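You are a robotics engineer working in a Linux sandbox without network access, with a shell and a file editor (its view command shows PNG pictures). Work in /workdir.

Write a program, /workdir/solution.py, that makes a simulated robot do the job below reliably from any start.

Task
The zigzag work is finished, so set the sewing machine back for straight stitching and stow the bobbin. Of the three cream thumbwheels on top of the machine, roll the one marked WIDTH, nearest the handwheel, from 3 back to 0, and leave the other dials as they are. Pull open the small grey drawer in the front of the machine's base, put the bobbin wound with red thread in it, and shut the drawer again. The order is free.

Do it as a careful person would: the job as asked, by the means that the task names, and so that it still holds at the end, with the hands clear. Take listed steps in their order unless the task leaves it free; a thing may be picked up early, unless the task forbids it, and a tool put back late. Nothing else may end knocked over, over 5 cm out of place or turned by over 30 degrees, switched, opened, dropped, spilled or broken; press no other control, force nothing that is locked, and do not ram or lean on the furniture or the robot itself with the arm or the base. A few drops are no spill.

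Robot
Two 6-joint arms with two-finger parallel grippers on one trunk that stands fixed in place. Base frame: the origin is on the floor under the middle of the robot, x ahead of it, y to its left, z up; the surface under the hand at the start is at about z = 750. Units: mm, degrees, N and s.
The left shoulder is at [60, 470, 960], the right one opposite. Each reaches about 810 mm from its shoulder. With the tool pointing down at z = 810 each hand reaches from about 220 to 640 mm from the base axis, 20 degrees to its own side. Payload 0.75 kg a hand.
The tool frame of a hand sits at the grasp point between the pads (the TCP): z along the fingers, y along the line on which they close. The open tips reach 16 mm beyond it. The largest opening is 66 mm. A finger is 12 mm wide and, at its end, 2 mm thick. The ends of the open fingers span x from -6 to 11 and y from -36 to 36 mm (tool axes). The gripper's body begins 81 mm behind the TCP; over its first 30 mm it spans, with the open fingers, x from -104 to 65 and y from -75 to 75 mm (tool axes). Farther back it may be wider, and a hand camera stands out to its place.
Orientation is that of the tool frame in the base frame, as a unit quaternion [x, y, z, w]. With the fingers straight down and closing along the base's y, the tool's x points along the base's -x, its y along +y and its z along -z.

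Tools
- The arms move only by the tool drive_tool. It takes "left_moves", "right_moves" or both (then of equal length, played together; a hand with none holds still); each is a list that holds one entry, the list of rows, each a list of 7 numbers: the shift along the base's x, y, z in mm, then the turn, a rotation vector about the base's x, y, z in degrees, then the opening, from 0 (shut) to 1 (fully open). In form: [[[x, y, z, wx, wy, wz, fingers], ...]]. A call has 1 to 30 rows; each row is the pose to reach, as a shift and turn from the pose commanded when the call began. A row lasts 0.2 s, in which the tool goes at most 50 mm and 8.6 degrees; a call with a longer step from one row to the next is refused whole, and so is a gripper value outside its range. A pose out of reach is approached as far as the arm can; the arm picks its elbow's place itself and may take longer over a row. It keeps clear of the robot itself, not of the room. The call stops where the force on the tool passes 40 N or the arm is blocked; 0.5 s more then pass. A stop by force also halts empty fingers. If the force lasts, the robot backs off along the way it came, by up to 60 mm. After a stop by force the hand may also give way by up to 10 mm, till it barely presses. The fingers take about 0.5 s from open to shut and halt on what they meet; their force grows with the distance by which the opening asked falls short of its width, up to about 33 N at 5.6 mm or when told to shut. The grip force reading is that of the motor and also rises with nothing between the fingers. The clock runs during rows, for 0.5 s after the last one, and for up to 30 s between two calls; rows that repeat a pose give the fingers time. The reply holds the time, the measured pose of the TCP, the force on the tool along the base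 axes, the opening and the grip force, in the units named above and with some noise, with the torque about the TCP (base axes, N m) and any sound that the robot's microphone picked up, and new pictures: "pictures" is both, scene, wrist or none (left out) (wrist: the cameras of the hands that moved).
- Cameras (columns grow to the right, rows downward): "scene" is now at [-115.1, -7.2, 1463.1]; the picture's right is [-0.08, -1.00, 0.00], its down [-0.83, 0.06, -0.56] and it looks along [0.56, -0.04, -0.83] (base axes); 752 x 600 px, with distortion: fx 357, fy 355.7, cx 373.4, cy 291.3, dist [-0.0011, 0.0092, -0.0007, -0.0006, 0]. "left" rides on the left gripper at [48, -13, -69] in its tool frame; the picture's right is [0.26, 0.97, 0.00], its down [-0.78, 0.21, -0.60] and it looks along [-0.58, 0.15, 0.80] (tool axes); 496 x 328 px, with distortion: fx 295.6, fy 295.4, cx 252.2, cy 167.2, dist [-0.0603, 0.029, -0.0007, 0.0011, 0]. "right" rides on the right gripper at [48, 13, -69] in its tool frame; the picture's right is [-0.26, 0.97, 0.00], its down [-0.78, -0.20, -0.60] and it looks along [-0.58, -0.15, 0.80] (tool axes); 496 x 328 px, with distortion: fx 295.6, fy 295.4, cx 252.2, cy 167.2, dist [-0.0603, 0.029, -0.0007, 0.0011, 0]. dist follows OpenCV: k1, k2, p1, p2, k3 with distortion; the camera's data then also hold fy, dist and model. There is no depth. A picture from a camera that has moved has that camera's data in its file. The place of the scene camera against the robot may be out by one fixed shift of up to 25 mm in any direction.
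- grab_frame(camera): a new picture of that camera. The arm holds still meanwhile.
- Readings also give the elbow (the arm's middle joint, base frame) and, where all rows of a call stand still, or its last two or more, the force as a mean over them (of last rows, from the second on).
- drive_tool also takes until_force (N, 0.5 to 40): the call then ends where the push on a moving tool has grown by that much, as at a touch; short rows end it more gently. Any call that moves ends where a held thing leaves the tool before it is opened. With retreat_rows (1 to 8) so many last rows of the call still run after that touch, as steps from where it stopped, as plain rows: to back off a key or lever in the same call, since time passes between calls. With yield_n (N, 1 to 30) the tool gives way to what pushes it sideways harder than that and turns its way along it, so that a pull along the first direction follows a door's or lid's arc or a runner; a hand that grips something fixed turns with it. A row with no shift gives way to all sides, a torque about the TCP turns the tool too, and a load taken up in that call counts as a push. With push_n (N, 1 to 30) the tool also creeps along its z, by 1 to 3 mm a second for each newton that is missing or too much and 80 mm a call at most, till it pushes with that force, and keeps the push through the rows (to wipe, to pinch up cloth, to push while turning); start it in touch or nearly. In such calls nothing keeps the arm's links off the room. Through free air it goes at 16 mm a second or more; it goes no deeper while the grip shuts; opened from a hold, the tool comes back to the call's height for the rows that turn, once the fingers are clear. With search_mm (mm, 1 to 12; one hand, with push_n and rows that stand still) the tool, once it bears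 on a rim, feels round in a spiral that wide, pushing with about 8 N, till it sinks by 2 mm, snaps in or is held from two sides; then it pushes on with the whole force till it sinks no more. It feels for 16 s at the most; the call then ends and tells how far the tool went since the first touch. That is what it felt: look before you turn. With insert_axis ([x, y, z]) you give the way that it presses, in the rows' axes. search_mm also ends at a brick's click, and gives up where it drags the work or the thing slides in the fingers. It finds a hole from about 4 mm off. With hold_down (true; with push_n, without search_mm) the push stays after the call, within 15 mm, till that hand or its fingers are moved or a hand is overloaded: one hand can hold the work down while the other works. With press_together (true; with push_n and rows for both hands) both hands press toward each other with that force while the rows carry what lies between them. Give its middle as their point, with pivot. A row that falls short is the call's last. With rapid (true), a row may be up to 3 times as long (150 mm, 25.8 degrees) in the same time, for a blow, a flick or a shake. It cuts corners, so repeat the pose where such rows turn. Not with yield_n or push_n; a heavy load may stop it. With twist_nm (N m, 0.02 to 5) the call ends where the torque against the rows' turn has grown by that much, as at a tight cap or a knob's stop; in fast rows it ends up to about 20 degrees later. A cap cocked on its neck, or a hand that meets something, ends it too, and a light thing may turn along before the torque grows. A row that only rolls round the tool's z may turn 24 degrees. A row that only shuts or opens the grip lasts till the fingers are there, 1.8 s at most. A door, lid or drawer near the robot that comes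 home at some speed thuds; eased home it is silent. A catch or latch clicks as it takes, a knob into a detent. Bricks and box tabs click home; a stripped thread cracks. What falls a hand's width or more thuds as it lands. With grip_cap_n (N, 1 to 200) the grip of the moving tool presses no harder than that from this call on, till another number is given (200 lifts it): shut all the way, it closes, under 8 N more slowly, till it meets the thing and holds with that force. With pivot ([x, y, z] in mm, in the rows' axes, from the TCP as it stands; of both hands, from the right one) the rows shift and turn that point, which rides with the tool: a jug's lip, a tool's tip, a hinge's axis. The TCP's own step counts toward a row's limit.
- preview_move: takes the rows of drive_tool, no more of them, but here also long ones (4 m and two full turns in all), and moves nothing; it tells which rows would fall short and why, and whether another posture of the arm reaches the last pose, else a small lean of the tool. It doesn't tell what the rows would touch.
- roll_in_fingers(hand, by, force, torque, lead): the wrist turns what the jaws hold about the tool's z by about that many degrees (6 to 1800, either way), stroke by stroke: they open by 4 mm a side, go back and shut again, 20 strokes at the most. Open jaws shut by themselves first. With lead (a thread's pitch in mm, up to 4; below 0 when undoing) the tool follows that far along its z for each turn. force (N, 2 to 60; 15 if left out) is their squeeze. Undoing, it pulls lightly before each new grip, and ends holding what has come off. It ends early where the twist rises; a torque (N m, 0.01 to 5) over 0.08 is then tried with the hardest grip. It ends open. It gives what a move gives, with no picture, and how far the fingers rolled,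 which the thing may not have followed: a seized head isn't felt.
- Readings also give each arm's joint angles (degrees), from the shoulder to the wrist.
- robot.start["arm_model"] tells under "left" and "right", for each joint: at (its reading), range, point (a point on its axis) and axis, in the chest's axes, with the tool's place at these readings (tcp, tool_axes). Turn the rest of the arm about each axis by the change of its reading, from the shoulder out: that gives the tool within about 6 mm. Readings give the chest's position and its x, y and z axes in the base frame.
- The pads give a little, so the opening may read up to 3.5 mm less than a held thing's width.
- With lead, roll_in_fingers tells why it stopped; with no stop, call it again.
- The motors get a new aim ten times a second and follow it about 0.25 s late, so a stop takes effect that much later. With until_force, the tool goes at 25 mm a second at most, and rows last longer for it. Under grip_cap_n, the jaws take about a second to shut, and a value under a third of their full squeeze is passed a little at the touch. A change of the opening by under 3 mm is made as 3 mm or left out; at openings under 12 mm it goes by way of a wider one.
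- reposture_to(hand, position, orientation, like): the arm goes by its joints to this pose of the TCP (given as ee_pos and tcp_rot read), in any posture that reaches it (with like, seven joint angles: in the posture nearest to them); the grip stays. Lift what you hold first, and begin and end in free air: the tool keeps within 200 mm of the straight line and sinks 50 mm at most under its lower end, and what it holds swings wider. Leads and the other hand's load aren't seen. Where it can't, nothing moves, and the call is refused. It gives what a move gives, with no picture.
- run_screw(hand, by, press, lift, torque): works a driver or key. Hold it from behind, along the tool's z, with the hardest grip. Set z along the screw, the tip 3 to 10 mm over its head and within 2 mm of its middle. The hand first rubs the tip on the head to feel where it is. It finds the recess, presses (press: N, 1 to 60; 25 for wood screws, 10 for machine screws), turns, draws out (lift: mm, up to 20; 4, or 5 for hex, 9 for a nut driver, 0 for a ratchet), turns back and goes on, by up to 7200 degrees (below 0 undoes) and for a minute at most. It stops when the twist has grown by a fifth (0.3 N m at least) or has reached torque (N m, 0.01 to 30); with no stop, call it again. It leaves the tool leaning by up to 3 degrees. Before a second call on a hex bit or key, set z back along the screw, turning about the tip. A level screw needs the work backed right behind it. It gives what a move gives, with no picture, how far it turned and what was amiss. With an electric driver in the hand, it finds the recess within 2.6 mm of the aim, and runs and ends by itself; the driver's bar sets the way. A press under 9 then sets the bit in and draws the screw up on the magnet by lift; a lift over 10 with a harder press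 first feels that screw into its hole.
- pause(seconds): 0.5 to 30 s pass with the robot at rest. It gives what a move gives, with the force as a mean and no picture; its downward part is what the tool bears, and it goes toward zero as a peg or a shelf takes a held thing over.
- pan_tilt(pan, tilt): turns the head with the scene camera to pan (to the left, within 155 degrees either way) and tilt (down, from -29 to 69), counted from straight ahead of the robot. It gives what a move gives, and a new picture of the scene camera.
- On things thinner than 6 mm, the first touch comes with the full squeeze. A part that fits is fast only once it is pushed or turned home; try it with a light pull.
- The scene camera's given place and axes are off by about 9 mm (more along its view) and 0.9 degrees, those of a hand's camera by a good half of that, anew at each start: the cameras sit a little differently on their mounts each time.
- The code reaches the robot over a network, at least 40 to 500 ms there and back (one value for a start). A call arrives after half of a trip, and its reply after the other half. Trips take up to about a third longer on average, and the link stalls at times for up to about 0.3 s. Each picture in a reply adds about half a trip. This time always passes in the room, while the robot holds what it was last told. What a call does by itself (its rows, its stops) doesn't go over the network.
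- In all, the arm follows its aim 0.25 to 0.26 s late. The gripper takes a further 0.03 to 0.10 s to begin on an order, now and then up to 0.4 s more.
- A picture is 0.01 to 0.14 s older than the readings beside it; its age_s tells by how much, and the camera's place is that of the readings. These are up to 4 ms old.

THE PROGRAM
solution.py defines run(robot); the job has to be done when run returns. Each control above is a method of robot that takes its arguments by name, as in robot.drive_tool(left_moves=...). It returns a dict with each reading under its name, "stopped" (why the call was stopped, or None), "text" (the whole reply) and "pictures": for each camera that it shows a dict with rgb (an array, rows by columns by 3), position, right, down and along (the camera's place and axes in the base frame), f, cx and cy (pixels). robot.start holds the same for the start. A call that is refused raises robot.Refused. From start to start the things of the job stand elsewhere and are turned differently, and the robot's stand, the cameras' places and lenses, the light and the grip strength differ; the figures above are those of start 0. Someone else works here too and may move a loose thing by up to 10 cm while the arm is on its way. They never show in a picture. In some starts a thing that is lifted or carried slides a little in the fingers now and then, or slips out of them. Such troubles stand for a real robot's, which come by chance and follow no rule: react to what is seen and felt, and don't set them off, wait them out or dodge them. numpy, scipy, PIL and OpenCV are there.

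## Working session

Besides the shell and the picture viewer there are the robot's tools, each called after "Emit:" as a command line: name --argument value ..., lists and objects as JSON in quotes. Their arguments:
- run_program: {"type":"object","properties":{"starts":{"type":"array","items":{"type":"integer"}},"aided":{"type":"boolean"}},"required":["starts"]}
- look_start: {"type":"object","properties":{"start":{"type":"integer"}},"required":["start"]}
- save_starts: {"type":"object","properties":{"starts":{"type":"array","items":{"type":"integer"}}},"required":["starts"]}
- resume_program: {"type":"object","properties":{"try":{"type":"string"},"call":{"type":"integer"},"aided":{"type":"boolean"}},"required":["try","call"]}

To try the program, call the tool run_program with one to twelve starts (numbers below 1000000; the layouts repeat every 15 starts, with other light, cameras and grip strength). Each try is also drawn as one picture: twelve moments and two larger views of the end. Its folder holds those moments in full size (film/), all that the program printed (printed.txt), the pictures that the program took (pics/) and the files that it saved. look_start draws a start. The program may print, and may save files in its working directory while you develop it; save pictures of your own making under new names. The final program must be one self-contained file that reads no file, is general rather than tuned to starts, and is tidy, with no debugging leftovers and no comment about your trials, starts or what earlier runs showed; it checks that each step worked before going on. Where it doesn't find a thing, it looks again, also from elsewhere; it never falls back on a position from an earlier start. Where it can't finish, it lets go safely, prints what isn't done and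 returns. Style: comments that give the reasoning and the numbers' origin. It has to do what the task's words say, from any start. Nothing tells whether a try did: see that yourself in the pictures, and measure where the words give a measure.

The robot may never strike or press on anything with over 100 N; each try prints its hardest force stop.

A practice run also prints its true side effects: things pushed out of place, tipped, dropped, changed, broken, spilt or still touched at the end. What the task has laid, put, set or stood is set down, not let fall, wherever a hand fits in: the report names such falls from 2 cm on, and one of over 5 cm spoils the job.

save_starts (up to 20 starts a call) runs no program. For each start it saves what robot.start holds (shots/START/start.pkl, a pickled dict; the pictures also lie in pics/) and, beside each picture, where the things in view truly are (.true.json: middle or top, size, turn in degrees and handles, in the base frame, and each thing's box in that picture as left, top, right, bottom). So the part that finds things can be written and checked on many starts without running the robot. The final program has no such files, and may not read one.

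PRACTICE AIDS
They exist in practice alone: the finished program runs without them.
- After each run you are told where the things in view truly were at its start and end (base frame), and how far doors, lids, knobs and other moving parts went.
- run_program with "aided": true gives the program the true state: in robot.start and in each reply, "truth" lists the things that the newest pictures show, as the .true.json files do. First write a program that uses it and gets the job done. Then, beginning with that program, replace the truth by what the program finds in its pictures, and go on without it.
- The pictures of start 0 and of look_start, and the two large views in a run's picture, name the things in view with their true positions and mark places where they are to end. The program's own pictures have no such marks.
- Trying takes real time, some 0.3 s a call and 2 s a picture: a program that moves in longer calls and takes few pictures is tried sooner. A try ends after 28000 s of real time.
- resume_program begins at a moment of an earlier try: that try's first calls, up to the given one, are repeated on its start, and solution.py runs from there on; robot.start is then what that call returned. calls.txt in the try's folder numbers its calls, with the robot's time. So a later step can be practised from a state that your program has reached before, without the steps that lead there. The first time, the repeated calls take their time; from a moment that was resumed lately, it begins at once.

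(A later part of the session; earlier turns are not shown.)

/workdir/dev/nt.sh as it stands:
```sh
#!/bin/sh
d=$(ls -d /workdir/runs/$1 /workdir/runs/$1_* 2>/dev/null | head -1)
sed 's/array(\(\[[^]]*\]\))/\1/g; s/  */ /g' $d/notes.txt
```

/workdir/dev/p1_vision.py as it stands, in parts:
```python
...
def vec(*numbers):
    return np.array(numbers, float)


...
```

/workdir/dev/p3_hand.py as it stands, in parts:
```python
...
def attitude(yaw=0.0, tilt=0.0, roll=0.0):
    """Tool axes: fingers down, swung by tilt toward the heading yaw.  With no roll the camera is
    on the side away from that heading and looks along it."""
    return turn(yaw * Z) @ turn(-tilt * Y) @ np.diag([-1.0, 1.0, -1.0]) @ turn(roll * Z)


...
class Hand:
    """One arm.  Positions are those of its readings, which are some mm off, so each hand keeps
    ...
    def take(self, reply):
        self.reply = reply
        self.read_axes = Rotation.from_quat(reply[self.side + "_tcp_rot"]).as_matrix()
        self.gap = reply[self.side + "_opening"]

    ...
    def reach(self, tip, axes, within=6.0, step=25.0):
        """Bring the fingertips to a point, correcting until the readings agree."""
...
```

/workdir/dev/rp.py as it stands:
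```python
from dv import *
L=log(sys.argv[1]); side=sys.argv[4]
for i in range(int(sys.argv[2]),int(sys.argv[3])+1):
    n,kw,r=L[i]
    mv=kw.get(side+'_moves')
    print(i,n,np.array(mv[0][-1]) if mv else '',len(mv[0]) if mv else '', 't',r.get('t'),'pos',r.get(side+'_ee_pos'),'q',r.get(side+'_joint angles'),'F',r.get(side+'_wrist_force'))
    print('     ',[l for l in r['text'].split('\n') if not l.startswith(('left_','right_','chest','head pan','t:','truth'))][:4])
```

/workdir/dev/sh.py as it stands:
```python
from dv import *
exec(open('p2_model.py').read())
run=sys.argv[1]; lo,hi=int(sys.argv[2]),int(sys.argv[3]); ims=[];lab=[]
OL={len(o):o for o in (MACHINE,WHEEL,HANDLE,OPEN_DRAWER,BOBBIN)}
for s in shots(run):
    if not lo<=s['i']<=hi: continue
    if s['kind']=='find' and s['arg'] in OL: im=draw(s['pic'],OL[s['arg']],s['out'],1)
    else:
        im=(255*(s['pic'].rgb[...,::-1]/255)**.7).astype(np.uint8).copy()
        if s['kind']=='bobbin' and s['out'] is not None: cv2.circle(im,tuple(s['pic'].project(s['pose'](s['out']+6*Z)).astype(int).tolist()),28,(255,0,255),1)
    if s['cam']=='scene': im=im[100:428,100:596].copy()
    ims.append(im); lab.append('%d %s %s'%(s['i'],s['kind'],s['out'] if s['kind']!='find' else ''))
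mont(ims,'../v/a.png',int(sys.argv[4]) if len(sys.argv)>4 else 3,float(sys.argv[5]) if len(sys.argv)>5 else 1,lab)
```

Emit:
run_program --starts '[5,8]' --aided true

```text
start 5: the program ran to its end; ended at 221 s after 99 calls; force stops 0; side effects: none; picture: runs/012_start5/film.png
truly, at the start (base frame, mm): stitch width dial middle [459.0, -93.0, 1020.0], turned to 43.8 degrees (shut 0.0, open 88.0); accessory drawer middle [466.0, 25.0, 778.0], slid to 0.0 (shut 0.0, open 95.0); bobbin middle [469.0, 392.0, 756.0], turned 59.0 degrees; handwheel middle [504.0, -203.0, 987.0], turned to -0.0 degrees (shut 0.0, open 360.0); sewing pedal middle [449.0, -400.0, 787.0], turned to -0.0 degrees (shut 0.0, open 12.0); winder spindle middle [494.0, -112.0, 1054.0], turned to 0.0 degrees (shut 0.0, open 360.0); thread tension dial middle [458.0, 105.0, 1020.0], turned to 41.1 degrees (shut 0.0, open 110.0); foot control middle [450.0, -400.0, 763.0], turned -90.0 degrees; stitch length dial middle [431.0, -90.0, 984.0], turned to 100.0 degrees (shut 0.0, open 200.0); felt pen middle [289.0, 650.0, 756.0], turned -90.0 degrees; pen cap middle [228.0, 650.0, 757.0], turned -90.0 degrees; power switch middle [485.0, -196.0, 855.0], slid to -0.0 (shut 0.0, open 9.0); stitch selector dial middle [431.0, -121.0, 904.0], turned to 60.0 degrees (shut 0.0, open 180.0)
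truly, at the end (base frame, mm): stitch width dial middle [459.0, -93.0, 1020.0], turned to 0.1 degrees (shut 0.0, open 88.0); accessory drawer middle [466.0, 25.0, 778.0], slid to 0.0 (shut 0.0, open 95.0); handwheel middle [505.0, -203.0, 987.0], turned to 0.0 degrees (shut 0.0, open 360.0); sewing pedal middle [449.0, -400.0, 787.0], turned to -0.0 degrees (shut 0.0, open 12.0); thread tension dial middle [458.0, 105.0, 1020.0], turned to 41.1 degrees (shut 0.0, open 110.0); winder spindle middle [494.0, -112.0, 1054.0], turned to 0.0 degrees (shut 0.0, open 360.0); foot control middle [450.0, -400.0, 763.0], turned -90.0 degrees; stitch length dial middle [431.0, -90.0, 984.0], turned to 100.0 degrees (shut 0.0, open 200.0); felt pen middle [289.0, 650.0, 756.0], turned -90.0 degrees; pen cap middle [228.0, 650.0, 757.0], turned -90.0 degrees
truly, parts that move: stitch width dial turns from 0 (shut) to 88 (open) degrees: 43.8 at the start, 0 to 43.8 on the way, 0.1 at the end; accessory drawer slides from 0 (shut) to 95 (open) mm: 0 at the start, 0 to 91.2 on the way, 0 at the end; handwheel turns from 0 (shut) to 360 (open) degrees: -0 at the start, -0 to -0 on the way, 0 at the end; sewing pedal turns from 0 (shut) to 12 (open) degrees: -0 at the start, -0 to -0 on the way, -0 at the end; winder spindle turns from 0 (shut) to 360 (open) degrees: 0 at the start, 0 to 0 on the way, 0 at the end; thread tension dial turns from 0 (shut) to 110 (open) degrees: 41.1 at the start, 41.1 to 41.1 on the way, 41.1 at the end; stitch length dial turns from 0 (shut) to 200 (open) degrees: 100 at the start, 100 to 100 on the way, 100 at the end; power switch slides from 0 (shut) to 9 (open) mm: -0 at the start, -0 to -0 on the way, -0 at the end

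start 8: the program ran to its end; ended at 234 s after 112 calls; force stops 0; side effects: none; picture: runs/012_start8/film.png
truly, at the start (base frame, mm): stitch width dial middle [459.0, -193.0, 1020.0], turned to 43.8 degrees (shut 0.0, open 88.0); accessory drawer middle [466.0, -75.0, 778.0], slid to 0.0 (shut 0.0, open 95.0); bobbin middle [453.0, 279.0, 756.0], turned -11.0 degrees; needle position dial middle [458.0, -82.0, 1020.0], turned to 24.0 degrees (shut 0.0, open 48.0); stitch length dial middle [431.0, -190.0, 984.0], turned to 100.0 degrees (shut 0.0, open 200.0); winder spindle middle [494.0, -212.0, 1054.0], turned to 0.0 degrees (shut 0.0, open 360.0); thread tension dial middle [458.0, 5.0, 1020.0], turned to 41.1 degrees (shut 0.0, open 110.0); spool pin middle [528.0, -123.0, 1042.0], turned to -0.0 degrees (shut 0.0, open 80.0); thread spool middle [528.0, -134.0, 1041.0], turned -180.0 degrees; spool cap middle [528.0, -102.0, 1042.0], turned -91.0 degrees; carrying handle middle [541.0, -92.0, 1040.0], turned to -0.0 degrees (shut 0.0, open 90.0); reverse lever middle [432.0, -173.0, 910.0], slid to -0.0 (shut 0.0, open 20.0); stitch selector dial middle [431.0, -221.0, 904.0], turned to 60.0 degrees (shut 0.0, open 180.0); handwheel middle [504.0, -303.0, 987.0], turned to -0.0 degrees (shut 0.0, open 360.0); sewing machine middle [500.0, -100.0, 902.0], turned -90.0 degrees; felt pen middle [289.0, 550.0, 756.0], turned -90.0 degrees
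truly, at the end (base frame, mm): stitch width dial middle [459.0, -193.0, 1020.0], turned to -0.0 degrees (shut 0.0, open 88.0); accessory drawer middle [466.0, -75.0, 778.0], slid to 0.0 (shut 0.0, open 95.0); bobbin middle [480.0, -80.0, 776.0], turned -47.0 degrees; handwheel middle [505.0, -303.0, 987.0], turned to 0.0 degrees (shut 0.0, open 360.0); winder spindle middle [494.0, -212.0, 1054.0], turned to -0.0 degrees (shut 0.0, open 360.0); stitch length dial middle [431.0, -190.0, 984.0], turned to 100.0 degrees (shut 0.0, open 200.0); stitch selector dial middle [431.0, -221.0, 904.0], turned to 60.0 degrees (shut 0.0, open 180.0); sewing pedal middle [449.0, -500.0, 787.0], turned to -0.0 degrees (shut 0.0, open 12.0); reverse lever middle [432.0, -173.0, 910.0], slid to -0.0 (shut 0.0, open 20.0); thread spool middle [528.0, -134.0, 1041.0], turned -180.0 degrees; foot control middle [450.0, -500.0, 763.0], turned -90.0 degrees; felt pen middle [289.0, 550.0, 756.0], turned -90.0 degrees; spool pin middle [528.0, -123.0, 1042.0], turned to -0.0 degrees (shut 0.0, open 80.0); pen cap middle [228.0, 550.0, 757.0], turned -90.0 degrees; needle position dial middle [458.0, -82.0, 1020.0], turned to 24.0 degrees (shut 0.0, open 48.0); spool cap middle [528.0, -103.0, 1042.0], turned -102.0 degrees
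truly, parts that move: stitch width dial turns from 0 (shut) to 88 (open) degrees: 43.8 at the start, 0 to 43.8 on the way, -0 at the end; accessory drawer slides from 0 (shut) to 95 (open) mm: 0 at the start, 0 to 95 on the way, 0 at the end; needle position dial turns from 0 (shut) to 48 (open) degrees: 24 at the start, 24 to 24 on the way, 24 at the end; stitch length dial turns from 0 (shut) to 200 (open) degrees: 100 at the start, 100 to 100 on the way, 100 at the end; winder spindle turns from 0 (shut) to 360 (open) degrees: 0 at the start, 0 to 0 on the way, -0 at the end; thread tension dial turns from 0 (shut) to 110 (open) degrees: 41.1 at the start, 41.1 to 41.1 on the way, 41.1 at the end; spool pin turns from 0 (shut) to 80 (open) degrees: -0 at the start, -0 to -0 on the way, -0 at the end; carrying handle turns from 0 (shut) to 90 (open) degrees: -0 at the start, -0 to -0 on the way, -0 at the end
```

```bash
cd /workdir/dev && ./nt.sh 012_start8 | grep -v -e " reach " -e " find " | sed 's/ bob=.*//' | cut -c1-170
```

```text
 1 shift r [ 53.2 -325.1 -46.2] miss [ 0.7 -1.7 1.2] tip [ 300.6 -471.5 1143.3] F [1.3, 1.3, 6.4] q4 [89.6, -0.6] 
 1 == clear_hands None pulled 0.0 t 4.4
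 2 == find_machine None pulled 0.0 t None
 2 == attempt True pulled 0.0 t None
 2 == clear_hands None pulled 0.0 t None
 3 shift r [ 65.5 254.7 -29.2] miss [-0.6 -1.8 -4.7] tip [ 369. -212. 1110.2] F [-10.3, -8.2, -6.9] q4 [89.7, 33.6] 
 4 locate r ([ 501.5, -101.4, 746.4], [ 3.2, -18. , -3.6], 'tip', [-132.8, -108.3, 364.1], 'skew', [ 1.1, -2.6, -0.8]) dial=43.8 awer=0.0
 5 gap (0,) 0.0 24.5
 6 shift r [ 75.5 0.3 -41. ] miss [-1.2 -0.4 1.2] tip [ 447.4 -210.4 1071.5] F [-4.9, -1.9, 3.3] q4 [89.2, 29.0] 
 7 locate r ([ 500. , -102.3, 746. ], [-1.5, -0.9, -0.4], 'tip', [ -53.8, -107.6, 325.2], 'skew', [ 0.8, -2.5, -0.9]) dial=43.8 awer=0.0
 8 wheel_angle 15.25 dial=43.8 awer=0.0
 9 shift r [ 5.6 -2. -14.7] miss [-0.1 0.7 1.9] tip [ 453.1 -211.9 1058.3] F [1.1, 1.4, 7.4] q4 [90.8, 27.7] 
 10 shift r [-0. -0.7 -1.9] miss [-0.4 0.6 1.6] tip [ 452.7 -212. 1058. ] F [8.2, 3.6, 1.9] q4 [90.9, 27.6] 
 11 locate r ([ 499.8, -102. , 745.6], [-0.2, 0.3, -0.3], 'tip', [ -48.5, -109.6, 312.4], 'skew', [ 0.7, -2.3, -0.7]) dial=43.8 awer=0.0
 12 shift r [ 3.6 3.4 -9.5] miss [-0.3 -1.4 1.8] tip [ 456. -210.1 1050.3] F [1.0, -0.6, 7.3] q4 [91.7, 27.3] 
 13 shift r [ 0.2 1.3 -1.8] miss [-0.2 -0.2 -0.3] tip [ 456. -209. 1048.2] F [0.7, -1.1, 7.9] q4 [92.0, 27.3] 
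 14 locate r ([ 500.4, -102. , 745.8], [0.6, 0. , 0.2], 'tip', [ -45.7, -106.5, 302.1], 'skew', [ 0.7, -2.3, -0.8]) dial=43.8 awer=0.0
 15 shift r [ 3.5 3. -5.1] miss [-1.7 -1.3 -0.5] tip [ 457.5 -207.3 1042.3] F [-15.6, -9.4, 0.0] q4 [91.9, 27.3] push
 16 shift r [ 1.5 29.4 0.5] miss [ 2.1 -0.6 -2.1] tip [ 461.2 -178.5 1040.7] F [-13.6, -9.4, -4.2] q4 [88.0, 31.6] push
 17 shift r [-7.4 -7.9 16.8] miss [ 1.1 2.6 -5.2] tip [ 454.9 -183.9 1052.3] F [0.6, 1.4, -9.2] q4 [88.0, 32.3] 
 18 shift r [ -7.5 -26.8 17.4] miss [1.4 0.3 4. ] tip [ 448.9 -210.4 1073.7] F [13.1, 8.3, 2.7] q4 [88.6, 29.5] 
 19 shift r [-1.4 -0.2 -4. ] miss [-1.7 -1.9 -0.9] tip [ 445.6 -212.5 1068.7] F [15.2, 8.1, 6.4] q4 [89.9, 29.4] 
 20 locate r ([ 500.1, -102.5, 745.3], [-0.3, -0.5, -0.5], 'tip', [ -55.8, -109.4, 323.4], 'skew', [ 0.6, -2.2, -1. ]) dial=-0.0 awer=0.0
 21 wheel_angle -1.0 dial=-0.0 awer=0.0
 21 == zero_width None pulled 0.0 t 36.0
 21 == attempt True pulled 0.0 t 36.0
 22 shift r [-18.3 -19.4 42.3] miss [ 0.5 1.1 -1.3] tip [ 427.7 -230.8 1109.8] F [1.3, 1.8, -8.4] q4 [87.4, 29.4] 
 23 shift r [-99.7 -1.1 0. ] miss [-0.2 -0.5 6.7] tip [ 327.8 -232.4 1116.5] F [11.8, 6.2, 9.0] q4 [102.2, 39.8] 
 23 == back_off None pulled 0.0 t 39.7
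 24 shift r [ -21.6 -230.7 26.6] miss [0.4 0.7 3.3] tip [ 300.6 -469.1 1145.3] F [-8.9, 1.2, -12.3] q4 [88.8, -0.9] 
 24 == clear_hands None pulled 0.0 t 42.9
 25 find_bobbin [-46.2 380. 0. ] ((-20, 50), (240, 600)) dial=-0.0 awer=0.0
 25 == spot_bobbin ([-46.2, 380. , 0. ], True) pulled 0.0 t None
 25 == clear_hands None pulled 0.0 t None
 26 shift r [ -13.9 179.7 -154.2] miss [-1.6 -2.6 -0.2] tip [ 291.8 -296.6 991.1] F [0.4, 0.0, 7.5] q4 [116.8, -48.7] 
 26 == gate None pulled 0.0 t 48.1
 26 == start_work None pulled 0.0 t 48.1
 27 gap (66.0,) 66.0 0.0
 28 shift r [ 36.6 213.9 -111.6] miss [-1.5 -4.2 -6.6] tip [337.5 -82.5 878.5] F [-4.8, -12.9, 3.0] q4 [102.9, -84.3] 
 29 locate r ([412.1, -87.9, 794.8], [ 12.9, -10.3, 9.4], 'tip', [-74.4, 7.1, 83.9], 'skew', [-0.1, -2.8, 1.7]) dial=-0.0 awer=0.0
 30 shift r [ 52.3 -6. -35.8] miss [-1.4 2. 0.3] tip [385.7 -86.1 840.1] F [-8.9, -13.2, 1.4] q4 [92.7, -106.2] 
 31 locate r ([405.7, -85.6, 788.1], [-6.4, 2.3, -6.7], 'tip', [-19.8, -0.3, 52.1], 'skew', [-0.1, -2.8, 1.3]) dial=-0.0 awer=0.0
 32 shift r [ 8.2 0.4 -36.4] miss [-1.1 0.7 0.5] tip [390.6 -85. 802.6] F [-11.1, -13.7, 3.0] q4 [87.0, -117.8] 
 33 locate r ([402.7, -82.9, 788.6], [-2.9, 2.6, 0.6], 'tip', [-12. , -1.8, 14. ], 'skew', [-0., -3., 1.]) dial=-0.0 awer=0.0
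 34 shift r [ -2. 1.8 -27. ] miss [ 1.3 -0.9 1.1] tip [390. -84.1 776.7] F [1.6, 2.5, 5.7] q4 [87.0, -116.8] 
 35 locate r ([402.5, -82.2, 789.1], [-0.3, 0.8, 0.5], 'tip', [-12.6, -1.9, -12.7], 'skew', [ 0.2, -3.2, 1. ]) dial=-0.0 awer=0.0
 35 == face_handle pulled -0.0 t 62.7
 36 shift r [20.5 2.2 -1.6] miss [-0.2 0. -1.8] tip [410.2 -82. 773. ] F [-11.6, -13.5, 3.2] q4 [82.7, -119.3] 
 37 gap (0,) 46.5 32.7
 38 shift r [-87. -1. -0.] miss [4. 0. 0.2] tip [327.5 -82.8 773.3] F [13.6, 18.6, -5.9] q4 [96.9, -107.5] push
 38 == slide_drawer None pulled 82.9 t 70.9
 39 shift r [-4.1 -0. -0. ] miss [-1.3 0.2 0.1] tip [322.2 -82.6 773.5] F [13.1, 14.6, -4.2] q4 [97.6, -106.6] push
 39 == slide_drawer None pulled 88.3 t 72.2
 40 gap (66.0,) 66.0 0.0
 41 shift r [-21.7 -0.7 29.6] miss [-4.2 4. 2. ] tip [295.8 -79.2 805. ] F [6.7, 12.1, -7.4] q4 [99.5, -105.7] 
 42 locate r ([314.3, -83.8, 790.2], [ 0.2, -0.6, 1.1], 'tip', [-18.8, 4.7, 14.9], 'skew', [ 0.2, -3.3, 1. ]) dial=-0.0 awer=90.7
 42 == leave_handle None pulled 88.1 t 77.2
 42 == open_drawer None pulled 88.1 t 77.2
 43 shift r [-13.4 -0.4 48.2] miss [-1.1 -1.3 -2.1] tip [281. -81.1 851.2] F [1.2, -0.5, -9.3] q4 [98.8, -105.9] 
 44 shift r [-0. 0. 28.9] miss [0.2 1.1 0.3] tip [281.2 -80. 880.4] F [-1.0, 0.2, -8.9] q4 [96.6, -107.3] 
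 44 == back_off None pulled 88.1 t 80.6
 45 shift r [ 21.3 -214. 116.2] miss [-0.4 2.7 7.5] tip [ 296.8 -295.9 1002.8] F [10.3, 10.2, 3.7] q4 [114.4, -46.8] 
 45 == gate None pulled 88.1 t 85.0
 46 shift r [ 10.6 -178.6 139.6] miss [ 3. -1.5 1.9] tip [ 302.9 -471.7 1143.9] F [-9.7, 0.1, -11.2] q4 [87.5, 1.3] 
 46 == clear_hands None pulled 88.1 t 89.3
 47 shift l [ -10.6 -392.4 -147.2] miss [-1.6 1.4 -5.2] tip [290.7 83.1 989.9] F [-6.9, 15.4, -4.5] q4 [79.1, -24.8] 
 47 == gate None pulled 88.1 t 93.9
 47 == start_work None pulled 88.1 t 93.9
 48 gap (66.0,) 66.0 0.2
 49 shift l [ 47. -144.1 -122.2] miss [-1.6 2.6 -3.4] tip [342.9 -69.4 867.9] F [-5.1, 10.3, 2.4] q4 [68.9, -136.4] 
 50 locate l ([306.1, -72.2, 787.6], [-8.2, 11. , -1.5], 'tip', [37. , 2.3, 80.2], 'skew', [0.9, 0.4, 0.5]) dial=-0.0 awer=90.7
 50 == inside_drawer pulled 88.1 t 101.1
 50 == start_work None pulled 88.1 t 101.1
 50 == pick_axes [ 1. -0. 0.2] [ 0.2 -0. -1. ]
 51 shift l [-21.9 -0.3 10.8] miss [ 1.3 -1.8 -3.9] tip [322.5 -71.6 874.7] F [8.1, -21.6, -3.8] q4 [70.3, -134.1] 
 51 == back_off None pulled 88.1 t 102.6
 52 gap (66.0,) 66.0 0.2
 53 shift l [ -3. 347.3 6.2] miss [ 1. -2.4 14.7] tip [318.6 279.1 893.5] F [9.8, -10.1, -5.0] q4 [128.6, -134.3] 
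 54 shift l [186.4 4.6 -64.4] miss [-3.9 1.5 -5.3] tip [501. 285.3 823.7] F [-14.0, 5.0, 1.0] q4 [98.4, -152.8] 
 55 find_bobbin [-41.2 376.2 0. ] ([-46.2, 380. , 0. ], (45, 45), True) dial=-0.0 awer=90.7
 56 gap (44,) 43.9 0.0
 57 shift l [-50.6 -5.2 -25.1] miss [ 0.5 0.7 -1.7] tip [451.2 281.5 796.8] F [14.0, -7.2, -6.4] q4 [109.6, -147.9] 
 58 locate l ([454.4, 282.1, 754.2], [3.4, 1.3, 5.6], 'tip', [-3.3, -0.5, 42.7], 'skew', [0.9, 0.4, 0.5]) dial=-0.0 awer=90.7
 59 shift l [ 3.3 0.5 -20.7] miss [ 1.8 -1.1 5.3] tip [456.4 280.8 781.6] F [-1.6, 0.7, 6.6] q4 [109.7, -147.9] 
 60 shift l [-2. 1.3 -5.4] miss [ 1.9 -1.4 2. ] tip [456.4 280.6 778.3] F [2.7, -1.4, 6.2] q4 [110.1, -147.9] 
 61 shift l [-2. 1.5 -2. ] miss [-0.3 0.7 -0.3] tip [454. 282.9 775.9] F [12.2, -6.6, -4.6] q4 [110.6, -147.2] 
 62 locate l ([452.9, 280. , 747.8], [-1.5, -2.1, -6.4], 'tip', [ 1. , 3.1, 28.1], 'skew', [0.9, 0.4, 0.5]) dial=-0.0 awer=90.7
 63 shift l [ -1. -3.1 -25.6] miss [1. 0.8 2.4] tip [454. 280.7 752.8] F [-7.6, 4.4, 6.2] q4 [110.8, -146.1] 
 64 shift l [-1.1 -0.7 -2.5] miss [ 1.3 -0.9 1.8] tip [454.3 279. 752.1] F [2.9, -0.5, 7.5] q4 [111.1, -145.4] 
 65 shift l [-1.4 1. -1.8] miss [ 1.6 -1. 1.6] tip [454.6 279. 752. ] F [6.5, -3.2, 13.0] q4 [111.3, -145.3] 
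 66 shift l [-1.7 1. -1.7] miss [ 1.6 -0.9 1.7] tip [454.5 279.1 752. ] F [4.9, -3.9, 14.6] q4 [111.5, -145.3] 
 67 locate l ([454.3, 280. , 749.3], [1.4, 0.1, 1.5], 'tip', [ 0.2, -0.9, 2.7], 'skew', [0.9, 0.4, 0.5]) dial=-0.0 awer=90.7
 68 gap (0, 15) 19.4 12.6
 68 == pick True pulled 88.1 t 131.0
 69 shift l [ 0. 0. 20.] miss [ 0. -9.9 2. ] tip [455.2 280.5 773.8] F [0.5, -0.4, -10.4] q4 [111.6, -145.0] 
 70 shift l [-0.2 10.1 -2.1] miss [-0.1 -2.1 0.4] tip [454.9 288.5 772. ] F [12.3, -7.0, -7.0] q4 [112.4, -146.9] 
 71 shift l [-86.9 1.2 -1.4] miss [2.7 2.3 3.7] tip [370.8 292. 774.4] F [10.6, -6.2, -8.2] q4 [130.0, -133.7] 
 72 shift l [ 3. -245.3 -3.7] miss [ 0.4 0.2 -0.8] tip [376.2 40.7 772.8] F [-5.0, 11.8, 6.2] q4 [101.8, -120.4] 
 73 shift l [-0.3 -0.1 43.8] miss [ 1. -1.5 -5.2] tip [376.9 39.1 811.4] F [1.0, 0.7, -10.3] q4 [100.8, -129.2] 
 74 shift l [-1. 1.5 5.3] miss [-1.6 -0.2 -0.1] tip [374.2 40.4 816.5] F [4.2, -8.1, -8.9] q4 [101.3, -131.1] 
 75 shift l [ 13. -119.7 -1.9] miss [-0.1 2.1 -0.1] tip [387.2 -77.2 814.6] F [-8.7, 19.4, 2.4] q4 [66.5, -135.7] 
 76 shift l [ 0. -2.1 -30.9] miss [-0.7 2.3 0.1] tip [386.4 -76.9 783.7] F [-7.5, 17.0, 5.1] q4 [66.3, -134.4] 
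 77 shift l [ 0.8 -2.4 -10.5] miss [ 2.2 -3. 7.5] tip [389.5 -82.4 780.9] F [-6.7, 15.8, 8.7] q4 [65.1, -133.2] 
 78 shift l [-2.3 3.1 -7.7] miss [ 4.6 -4.7 5.9] tip [392. -84.2 779.3] F [9.0, -16.1, 11.0] q4 [65.7, -131.7] 
 79 shift l [-4.8 4.9 -6.2] miss [3.7 0.8 7.4] tip [391. -78.5 780.6] F [13.8, -21.9, -1.3] q4 [68.5, -129.9] 
 80 shift l [-3.8 -0.8 -7.5] miss [3.3 0.8 7.5] tip [390.5 -78.6 780.7] F [10.9, -13.0, 8.1] q4 [69.0, -128.7] 
 81 gap (33.1,) 33.0 0.2
 82 shift l [-5.6 -2.8 47.9] miss [-14. -0.7 -21.9] tip [372.9 -79.9 806.4] F [0.6, -1.7, -9.1] q4 [66.3, -136.4] 
 83 shift l [14.3 0.7 22.2] miss [-1. -0.8 -1.2] tip [386.2 -80.1 827.4] F [-0.6, 0.1, -9.9] q4 [63.3, -140.3] 
 83 == carry None pulled 88.1 t 162.6
 84 gap (66.0,) 66.0 0.0
 85 shift l [-57.1 29.3 28.9] miss [-0.1 -0.4 7.6] tip [325.9 -42. 865.5] F [-5.6, 12.1, -4.6] q4 [47.5, -56.3] 
 86 shift l [ 9.8 5.3 -26. ] miss [-1.1 2. -5.3] tip [327.5 -35.7 833.1] F [13.7, -26.2, -2.1] q4 [51.8, 8.6] 
 87 find_bobbin [68. -0.3 0. ] ((68, 0), (40, 52), False) dial=-0.0 awer=95.0
 87 == bobbin_in_drawer True pulled 88.1 t 172.6
 87 == stow_bobbin None pulled 88.1 t 172.6
 87 == attempt True pulled 88.1 t 172.6
 88 shift l [-2.8 1.6 49.9] miss [ 1.8 -1.4 -2.2] tip [326.4 -35.1 880.1] F [1.0, -1.2, -7.3] q4 [47.5, 9.0] 
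 88 == back_off None pulled 88.1 t 174.4
 89 shift l [-23.7 508.1 261.7] miss [ 0.9 -0.3 17.6] tip [ 301.3 469.6 1159.5] F [-8.7, -1.3, -12.2] q4 [86.7, -0.5] 
 89 == clear_hands None pulled 88.1 t 180.2
 90 shift r [ -21.4 188.3 -150.5] miss [-0.8 -0.1 1.2] tip [ 287.6 -287.6 994.8] F [-0.4, -1.7, 7.6] q4 [115.2, -45.6] 
 90 == gate None pulled 88.1 t 184.5
 90 == start_work None pulled 88.1 t 184.5
 91 gap (66.0,) 66.0 0.1
 92 shift r [ -6.3 199.7 -163.5] miss [-2.3 -3.9 -3.9] tip [286.8 -87.4 830. ] F [-4.8, -12.8, 3.6] q4 [104.2, -93.8] 
 93 shift r [2.5 4. 4.1] miss [-0.2 1.8 -1. ] tip [289.2 -81.5 833.2] F [-5.6, -14.1, 0.7] q4 [102.9, -94.7] 
 94 locate r ([312.9, -85.7, 790.4], [-1.4, -2.6, 1.3], 'tip', [-23.6, 4.7, 42.9], 'skew', [ 0.1, -3.3, 1. ]) dial=-0.0 awer=95.0
 95 shift r [ 11.8 -4.5 -27.4] miss [-0.5 -1.9 0.4] tip [298.3 -87.9 804.7] F [-7.2, -12.2, 4.0] q4 [100.2, -106.9] 
 96 locate r ([309.3, -83.4, 789.3], [-3.6, 2.4, -1.1], 'tip', [-11.1, -4.2, 15.4], 'skew', [ 0.2, -3.4, 1.2]) dial=-0.0 awer=95.0
 97 shift r [ -3. 4.1 -28.4] miss [ 0.3 -1.1 -0.2] tip [295.6 -84.8 776.1] F [-4.8, -11.3, 5.3] q4 [100.1, -105.0] 
 98 locate r ([308.7, -82.5, 790.5], [-0.6, 0.9, 1.2], 'tip', [-13.2, -1.7, -14.8], 'skew', [ 0.5, -3.6, 1.1]) dial=-0.0 awer=95.0
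 98 == face_handle pulled 93.8 t 197.6
 99 gap (0,) 0.0 23.8
100 shift r [ 4. -0.3 1.7] miss [-0.7 0.7 -0.4] tip [299.9 -81.8 777.1] F [-8.1, -13.0, 2.2] q4 [99.6, -105.3] 
101 shift r [85.8 1. 0. ] miss [-3.1 0.1 -2.3] tip [382.5 -80.8 774.7] F [-14.4, -15.2, 2.8] q4 [86.7, -117.2] push
101 == slide_drawer None pulled 11.2 t 205.8
102 shift r [7.1 0.1 0. ] miss [0.9 0.3 0.1] tip [390.4 -80.3 774.8] F [-13.0, -11.7, 1.9] q4 [85.2, -118.4] 
103 shift r [7.1 0.1 0. ] miss [-1.1 0. 0.6] tip [396.4 -80.3 775.4] F [-20.0, -17.2, 3.4] q4 [83.9, -119.0] 
103 shift r [14.2 0.2 0. ] miss [-0.2 0.3 0.7] tip [396.4 -80.3 775.4] F [-20.0, -17.2, 3.4] q4 [83.9, -119.0] push
103 == slide_drawer None pulled -2.7 t 214.1
104 shift r [-10. -0.1 -0. ] miss [ 6.3 -3.1 -2.1] tip [392.8 -83.6 773.3] F [11.9, 15.8, -5.7] q4 [85.2, -117.9] 
105 gap (66.0,) 66.0 0.1
106 shift r [-1.5 1.3 29.7] miss [1.1 2.8 7.6] tip [392.6 -79.2 810.9] F [0.2, -0.9, -8.5] q4 [85.0, -118.5] 
107 shift r [-1.4 -3.1 -7.8] miss [-0.3 1.4 5.6] tip [390.8 -80.9 808.6] F [2.5, 4.3, 5.4] q4 [85.4, -118.4] 
108 locate r ([403.1, -83. , 789.2], [-2.1, -0.9, 0.1], 'tip', [-12.3, 2.1, 19.2], 'skew', [ 0.4, -3.6, 1. ]) dial=-0.0 awer=0.0
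108 == leave_handle None pulled -0.6 t 221.7
108 == shut_drawer None pulled -0.6 t 221.7
108 == attempt True pulled -0.6 t 221.7
109 shift r [-13.3 -0.7 48.2] miss [ 1. -0.5 -7.6] tip [378.4 -82.3 848.9] F [1.4, 0.4, -9.1] q4 [85.8, -118.3] 
110 shift r [-57. -0.7 29.7] miss [1.3 1.9 3.9] tip [322.7 -81.1 882.5] F [10.1, 14.7, -4.3] q4 [91.7, -112.8] 
110 == back_off None pulled -0.6 t 225.3
111 shift r [ -28.4 -201.9 112.6] miss [1.9 1.3 8.8] tip [ 290.9 -286.5 1002.6] F [8.6, 9.8, 1.2] q4 [113.7, -44.8] 
111 == gate None pulled -0.6 t 229.4
112 shift r [ 16.5 -188.1 139.8] miss [-0.6 -0.4 -2.2] tip [ 299.4 -470.5 1139.8] F [-9.7, 1.0, -12.0] q4 [89.2, 1.4] 
112 == clear_hands None pulled -0.6 t 233.8
112 == attempt True pulled -0.6 t 233.8
```

```bash
cd /workdir/dev && python3 sh.py 012_start8 4 200 5 0.62; ./nt.sh 012_start8 | grep " find " | tr '\n' ';' | sed 's/find //g; s/agree//g'
```

```text
 0 78 20  1.00 n 78; 0 78 20  0.97 n 78; 2 199 (150, 300, 0)  0.93 n 199; 4 199 50  0.97 n 122; 7 287 8  0.93 n 59; 11 287 8  0.88 n 60; 14 287 8  0.82 n 34; 20 287 8  0.95 n 58; 25 199 (150, 300, 0)  0.92 n 199; 29 88 45  0.95 n 85; 31 88 20  1.00 n 88; 33 88 8  1.00 n 88; 35 88 8  0.99 n 88; 42 88 12  1.00 n 85; 50 126 25  0.92 n 113; 58 40 14  0.90 n 40; 62 40 14  0.93 n 40; 67 40 14  0.88 n 40; 94 88 20  1.00 n 88; 96 88 8  1.00 n 88; 98 88 8  1.00 n 88;108 88 12  1.00 n 88;
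```

View /workdir/v/a.png

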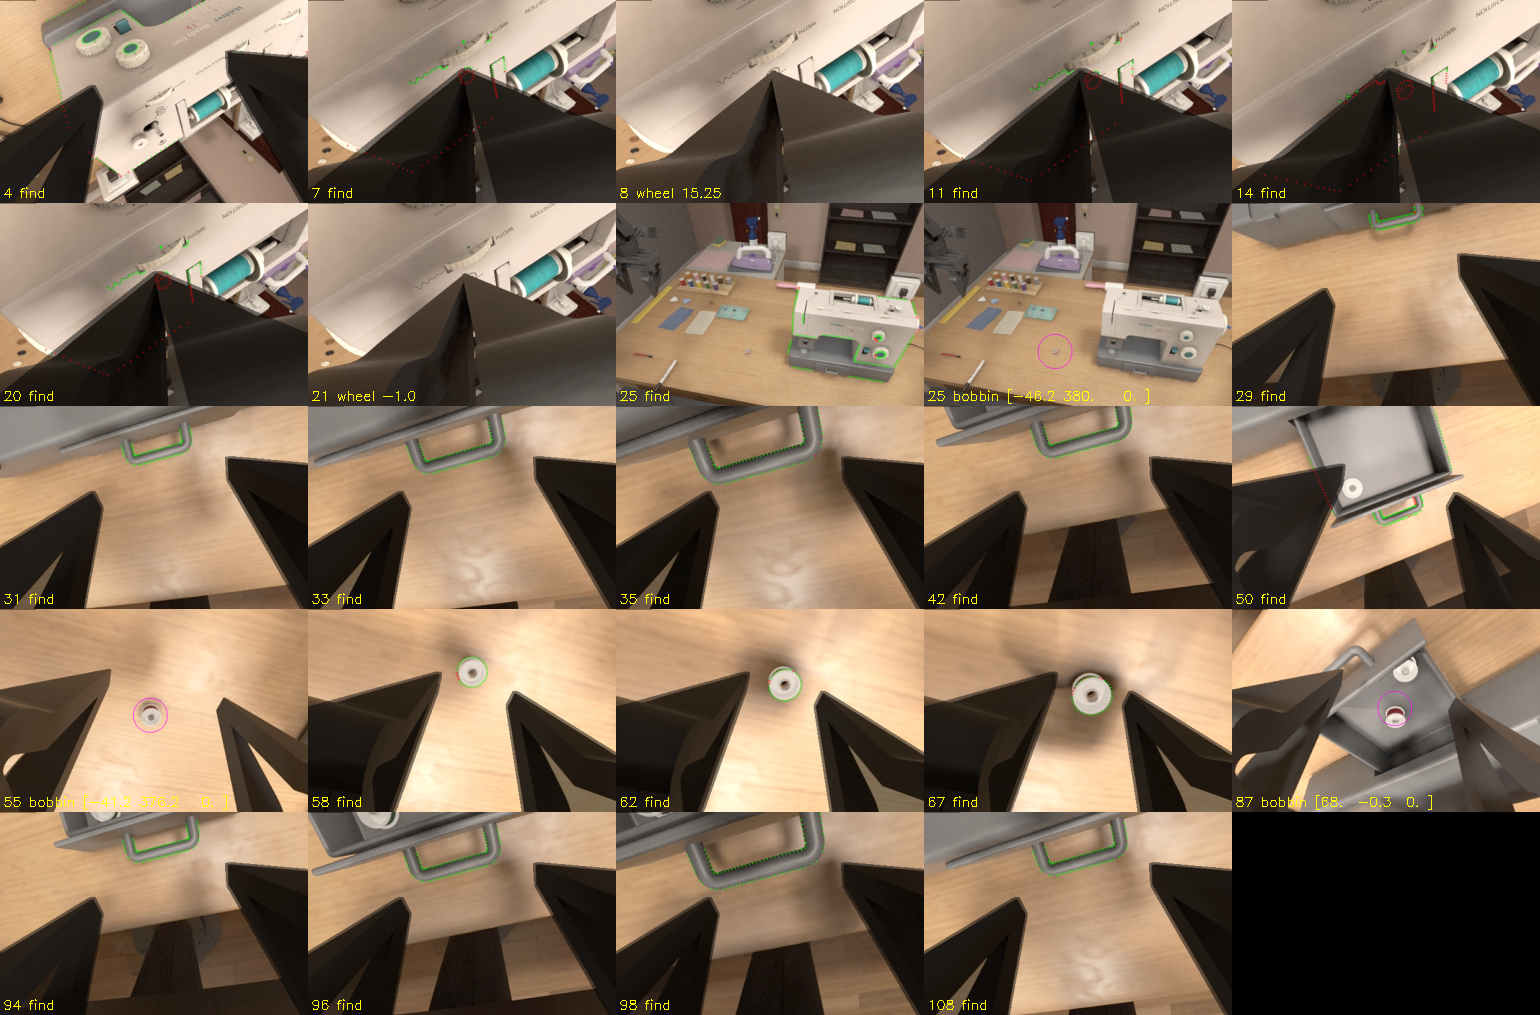

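```bash
cd /workdir/dev && python3 rp.py 012_start8 75 83 left | grep drive | cut -c1-250; cat p1_vision.py p2_model.py p3_hand.py > ../solution.py; cat >> ../solution.py <<'E'

def run(robot):
    import pickle
    r = robot.drive_tool(right_moves=[[[0,0,0,0,0,0,1]]], pictures='both')
    h = Hand.__new__(Hand); h.robot=robot; h.side='right'; h.sign=-1; h.skew=np.eye(3); h.grip=1.0
    h.shoulder=vec(60,-470,960); h.links=vec(305.8,300,200); h.take(r)
    print([t for t in r.get('truth',[]) if t['name'] in('bobbin','accessory drawer')])
    h.reach(vec(330,-300,900), attitude(60,30,0), 20)
    h.reach(vec(320,-190,850), attitude(75,40,0), 10)
    r = robot.grab_frame(camera='right')
    print([t for t in r.get('truth',[]) if t['name'] in('bobbin','accessory drawer')])
    h.reach(vec(300,-200,820), attitude(70,55,0), 10)
    r = robot.grab_frame(camera='right')
E
```

```text
75 drive_tool [  10.4 -117.8  -17.2    1.3    0.8   -0.1    0. ] 14 t 147.7 pos [377.4, -70.7, 826.3] q [64.1, 47.4, 0.0, 66.5, -22.3, 40.7, -135.7] F [-8.7, 19.4, 2.4]
76 drive_tool [ -0.1  -1.9 -30.9  -0.   -0.   -0.    0. ] 7 t 149.6 pos [376.7, -70.5, 795.5] q [64.2, 50.7, 0.0, 66.3, -23.7, 38.6, -134.4] F [-7.5, 17.0, 5.1]
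77 drive_tool [  1.   -2.8 -10.   -0.1  -0.   -0.    0. ] 6 t 151.4 pos [379.7, -75.9, 792.5] q [64.3, 51.8, 0.0, 65.1, -24.6, 37.7, -133.2] F [-6.7, 15.8, 8.7]
78 drive_tool [-2.8  4.2 -8.8  0.2  0.1 -0.   0. ] 6 t 153.2 pos [382.0, -77.5, 790.7] q [64.0, 51.9, 0.0, 65.7, -25.3, 35.8, -131.7] F [9.0, -16.1, 11.0]
79 drive_tool [-1.2 -2.2 23.7 -2.4 -1.2  0.   0. ] 6 t 154.9 pos [380.9, -71.8, 791.9] q [64.0, 50.5, 0.0, 68.5, -26.9, 34.3, -129.9] F [13.8, -21.9, -1.3]
80 drive_tool [ -4.7   1.3 -15.3   0.7   0.3  -0.    0. ] 6 t 156.7 pos [380.4, -71.8, 791.9] q [64.0, 50.3, 0.0, 69.0, -27.4, 33.7, -128.7] F [10.9, -13.0, 8.1]
81 drive_tool [0.  0.  0.  0.  0.  0.  0.5] 3 t 158.7 pos [383.0, -70.1, 792.4] q [63.8, 50.3, 0.0, 68.9, -27.5, 33.8, -128.7] F [1.6, 0.3, 0.9]
82 drive_tool [-3.9 -6.2 62.   1.3  0.5 -1.2  0.5] 8 t 160.8 pos [363.4, -73.6, 818.4] q [65.5, 48.1, 0.0, 66.3, -22.2, 41.9, -136.4] F [0.6, -1.7, -9.1]
83 drive_tool [14.6  1.6 22.4  0.  -0.   0.1  0.5] 6 t 162.6 pos [376.7, -73.7, 839.4] q [64.1, 47.4, 0.0, 63.3, -19.8, 44.9, -140.3] F [-0.6, 0.1, -9.9]
```

Emit:
resume_program --try "012_start8" --call 78 --aided true

```text
start 8: the program ran to its end; ended at 162 s after 6 calls; force stops 0; side effects: bobbin red is still touched; accessory drawer is still touched; picture: runs/013_start8/film.png
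truly, at the start (base frame, mm): stitch width dial middle [459.0, -193.0, 1020.0], turned to 43.8 degrees (shut 0.0, open 88.0); accessory drawer middle [466.0, -75.0, 778.0], slid to 0.0 (shut 0.0, open 95.0); bobbin middle [453.0, 279.0, 756.0], turned -11.0 degrees; needle position dial middle [458.0, -82.0, 1020.0], turned to 24.0 degrees (shut 0.0, open 48.0); stitch length dial middle [431.0, -190.0, 984.0], turned to 100.0 degrees (shut 0.0, open 200.0); winder spindle middle [494.0, -212.0, 1054.0], turned to 0.0 degrees (shut 0.0, open 360.0); thread tension dial middle [458.0, 5.0, 1020.0], turned to 41.1 degrees (shut 0.0, open 110.0); spool pin middle [528.0, -123.0, 1042.0], turned to -0.0 degrees (shut 0.0, open 80.0); thread spool middle [528.0, -134.0, 1041.0], turned -180.0 degrees; spool cap middle [528.0, -102.0, 1042.0], turned -91.0 degrees; carrying handle middle [541.0, -92.0, 1040.0], turned to -0.0 degrees (shut 0.0, open 90.0); reverse lever middle [432.0, -173.0, 910.0], slid to -0.0 (shut 0.0, open 20.0); stitch selector dial middle [431.0, -221.0, 904.0], turned to 60.0 degrees (shut 0.0, open 180.0); handwheel middle [504.0, -303.0, 987.0], turned to -0.0 degrees (shut 0.0, open 360.0); sewing machine middle [500.0, -100.0, 902.0], turned -90.0 degrees; felt pen middle [289.0, 550.0, 756.0], turned -90.0 degrees
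truly, at the end (base frame, mm): stitch width dial middle [459.0, -193.0, 1020.0], turned to -0.0 degrees (shut 0.0, open 88.0); accessory drawer middle [375.0, -75.0, 778.0], slid to 90.9 (shut 0.0, open 95.0); bobbin middle [389.0, -84.0, 781.0], turned -48.0 degrees; bobbin cover middle [440.0, 41.0, 822.0], slid to 0.0 (shut 0.0, open 32.0); bobbin middle [454.0, 41.0, 814.0], turned -90.0 degrees; reverse lever middle [432.0, -173.0, 910.0], slid to -0.0 (shut 0.0, open 20.0); stitch selector dial middle [431.0, -221.0, 904.0], turned to 60.0 degrees (shut 0.0, open 180.0); sewing machine middle [500.0, -100.0, 902.0], turned -90.0 degrees; presser foot middle [500.0, 41.0, 855.0], slid to 8.0 (shut 0.0, open 9.0); needle bar middle [488.0, 40.0, 884.0], slid to 0.3 (shut 0.0, open 26.0); stitch length dial middle [431.0, -190.0, 984.0], turned to 100.0 degrees (shut 0.0, open 200.0); presser foot lever middle [550.0, -12.0, 911.0], turned to 70.0 degrees (shut 0.0, open 70.0); needle position dial middle [458.0, -82.0, 1020.0], turned to 24.0 degrees (shut 0.0, open 48.0); thread tension dial middle [458.0, 5.0, 1020.0], turned to 41.1 degrees (shut 0.0, open 110.0); thread take-up lever middle [441.0, 51.0, 1022.0], slid to 0.2 (shut 0.0, open 34.0); handwheel middle [505.0, -303.0, 987.0], turned to 0.0 degrees (shut 0.0, open 360.0)
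truly, parts that move: stitch width dial turns from 0 (shut) to 88 (open) degrees: 43.8 at the start, 0 to 43.8 on the way, -0 at the end; accessory drawer slides from 0 (shut) to 95 (open) mm: 0 at the start, 0 to 90.9 on the way, 90.9 at the end; needle position dial turns from 0 (shut) to 48 (open) degrees: 24 at the start, 24 to 24 on the way, 24 at the end; stitch length dial turns from 0 (shut) to 200 (open) degrees: 100 at the start, 100 to 100 on the way, 100 at the end; winder spindle turns from 0 (shut) to 360 (open) degrees: 0 at the start, 0 to 0 on the way, -0 at the end; thread tension dial turns from 0 (shut) to 110 (open) degrees: 41.1 at the start, 41.1 to 41.1 on the way, 41.1 at the end; spool pin turns from 0 (shut) to 80 (open) degrees: -0 at the start, -0 to -0 on the way, -0 at the end; carrying handle turns from 0 (shut) to 90 (open) degrees: -0 at the start, -0 to -0 on the way, -0 at the end
[{'name': 'accessory drawer', 'centre': [375.0, -75.0, 778.0], 'handles': [[307.0, -75.0, 789.0]], 'moves': 'slides', 'axis': [-1.0, 0.0, 0.0], 'now': 90.7, 'shut_open': [0.0, 95.0]}, {'name': 'bobbin', 'centre': [389.0, -85.0, 781.0], 'size': [20.0, 20.0, 12.0], 'yaw': -49.0, 'tilt': 20, 'foot_top_z': [771.0, 790.0]}, {'name': 'bobbin', 'centre': [454.0, 41.0, 814.0], 'size': [20.0, 20.0, 12.0], 'yaw': -90.0, 'tilt': 0, 'foot_top_z': [808.0, 820.0]}]
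[{'name': 'accessory drawer', 'centre': [375.0, -75.0, 778.0], 'handles': [[307.0, -75.0, 789.0]], 'moves': 'slides', 'axis': [-1.0, 0.0, 0.0], 'now': 90.8, 'shut_open': [0.0, 95.0]}, {'name': 'bobbin', 'centre': [389.0, -84.0, 781.0], 'size': [20.0, 20.0, 12.0], 'yaw': -48.0, 'tilt': 20, 'foot_top_z': [771.0, 790.0]}, {'name': 'accessory drawer', 'top': [388.0, -75.0, 770.0], 'size': [112.0, 112.0], 'yaw': -90.0}, {'name': 'bobbin', 'centre': [349.0, -39.0, 776.0], 'size': [20.0, 20.0, 12.0], 'yaw': -90.0, 'tilt': 0, 'foot_top_z': [770.0, 782.0]}, {'name': 'bobbin', 'centre': [454.0, 41.0, 814.0], 'size': [20.0, 20.0, 12.0], 'yaw': -90.0, 'tilt': 0, 'foot_top_z': [808.0, 820.0]}]
```

```bash
cd /workdir/runs/013_start8/pics && ls && python3 -c "
import cv2,glob,numpy as np
f=sorted(glob.glob('*right.png'))[-2:]
ims=[cv2.resize((255*(cv2.imread(x)/255)**.6).astype(np.uint8),None,fx=1.6,fy=1.6,interpolation=cv2.INTER_CUBIC) for x in f]
cv2.imwrite('/workdir/v/a.png',np.hstack([i[::-1,::-1] for i in ims]))"
```

```text
101_right.json
101_right.png
101_scene.json
101_scene.png
104_right.json
104_right.png
106_right.json
106_right.png
```

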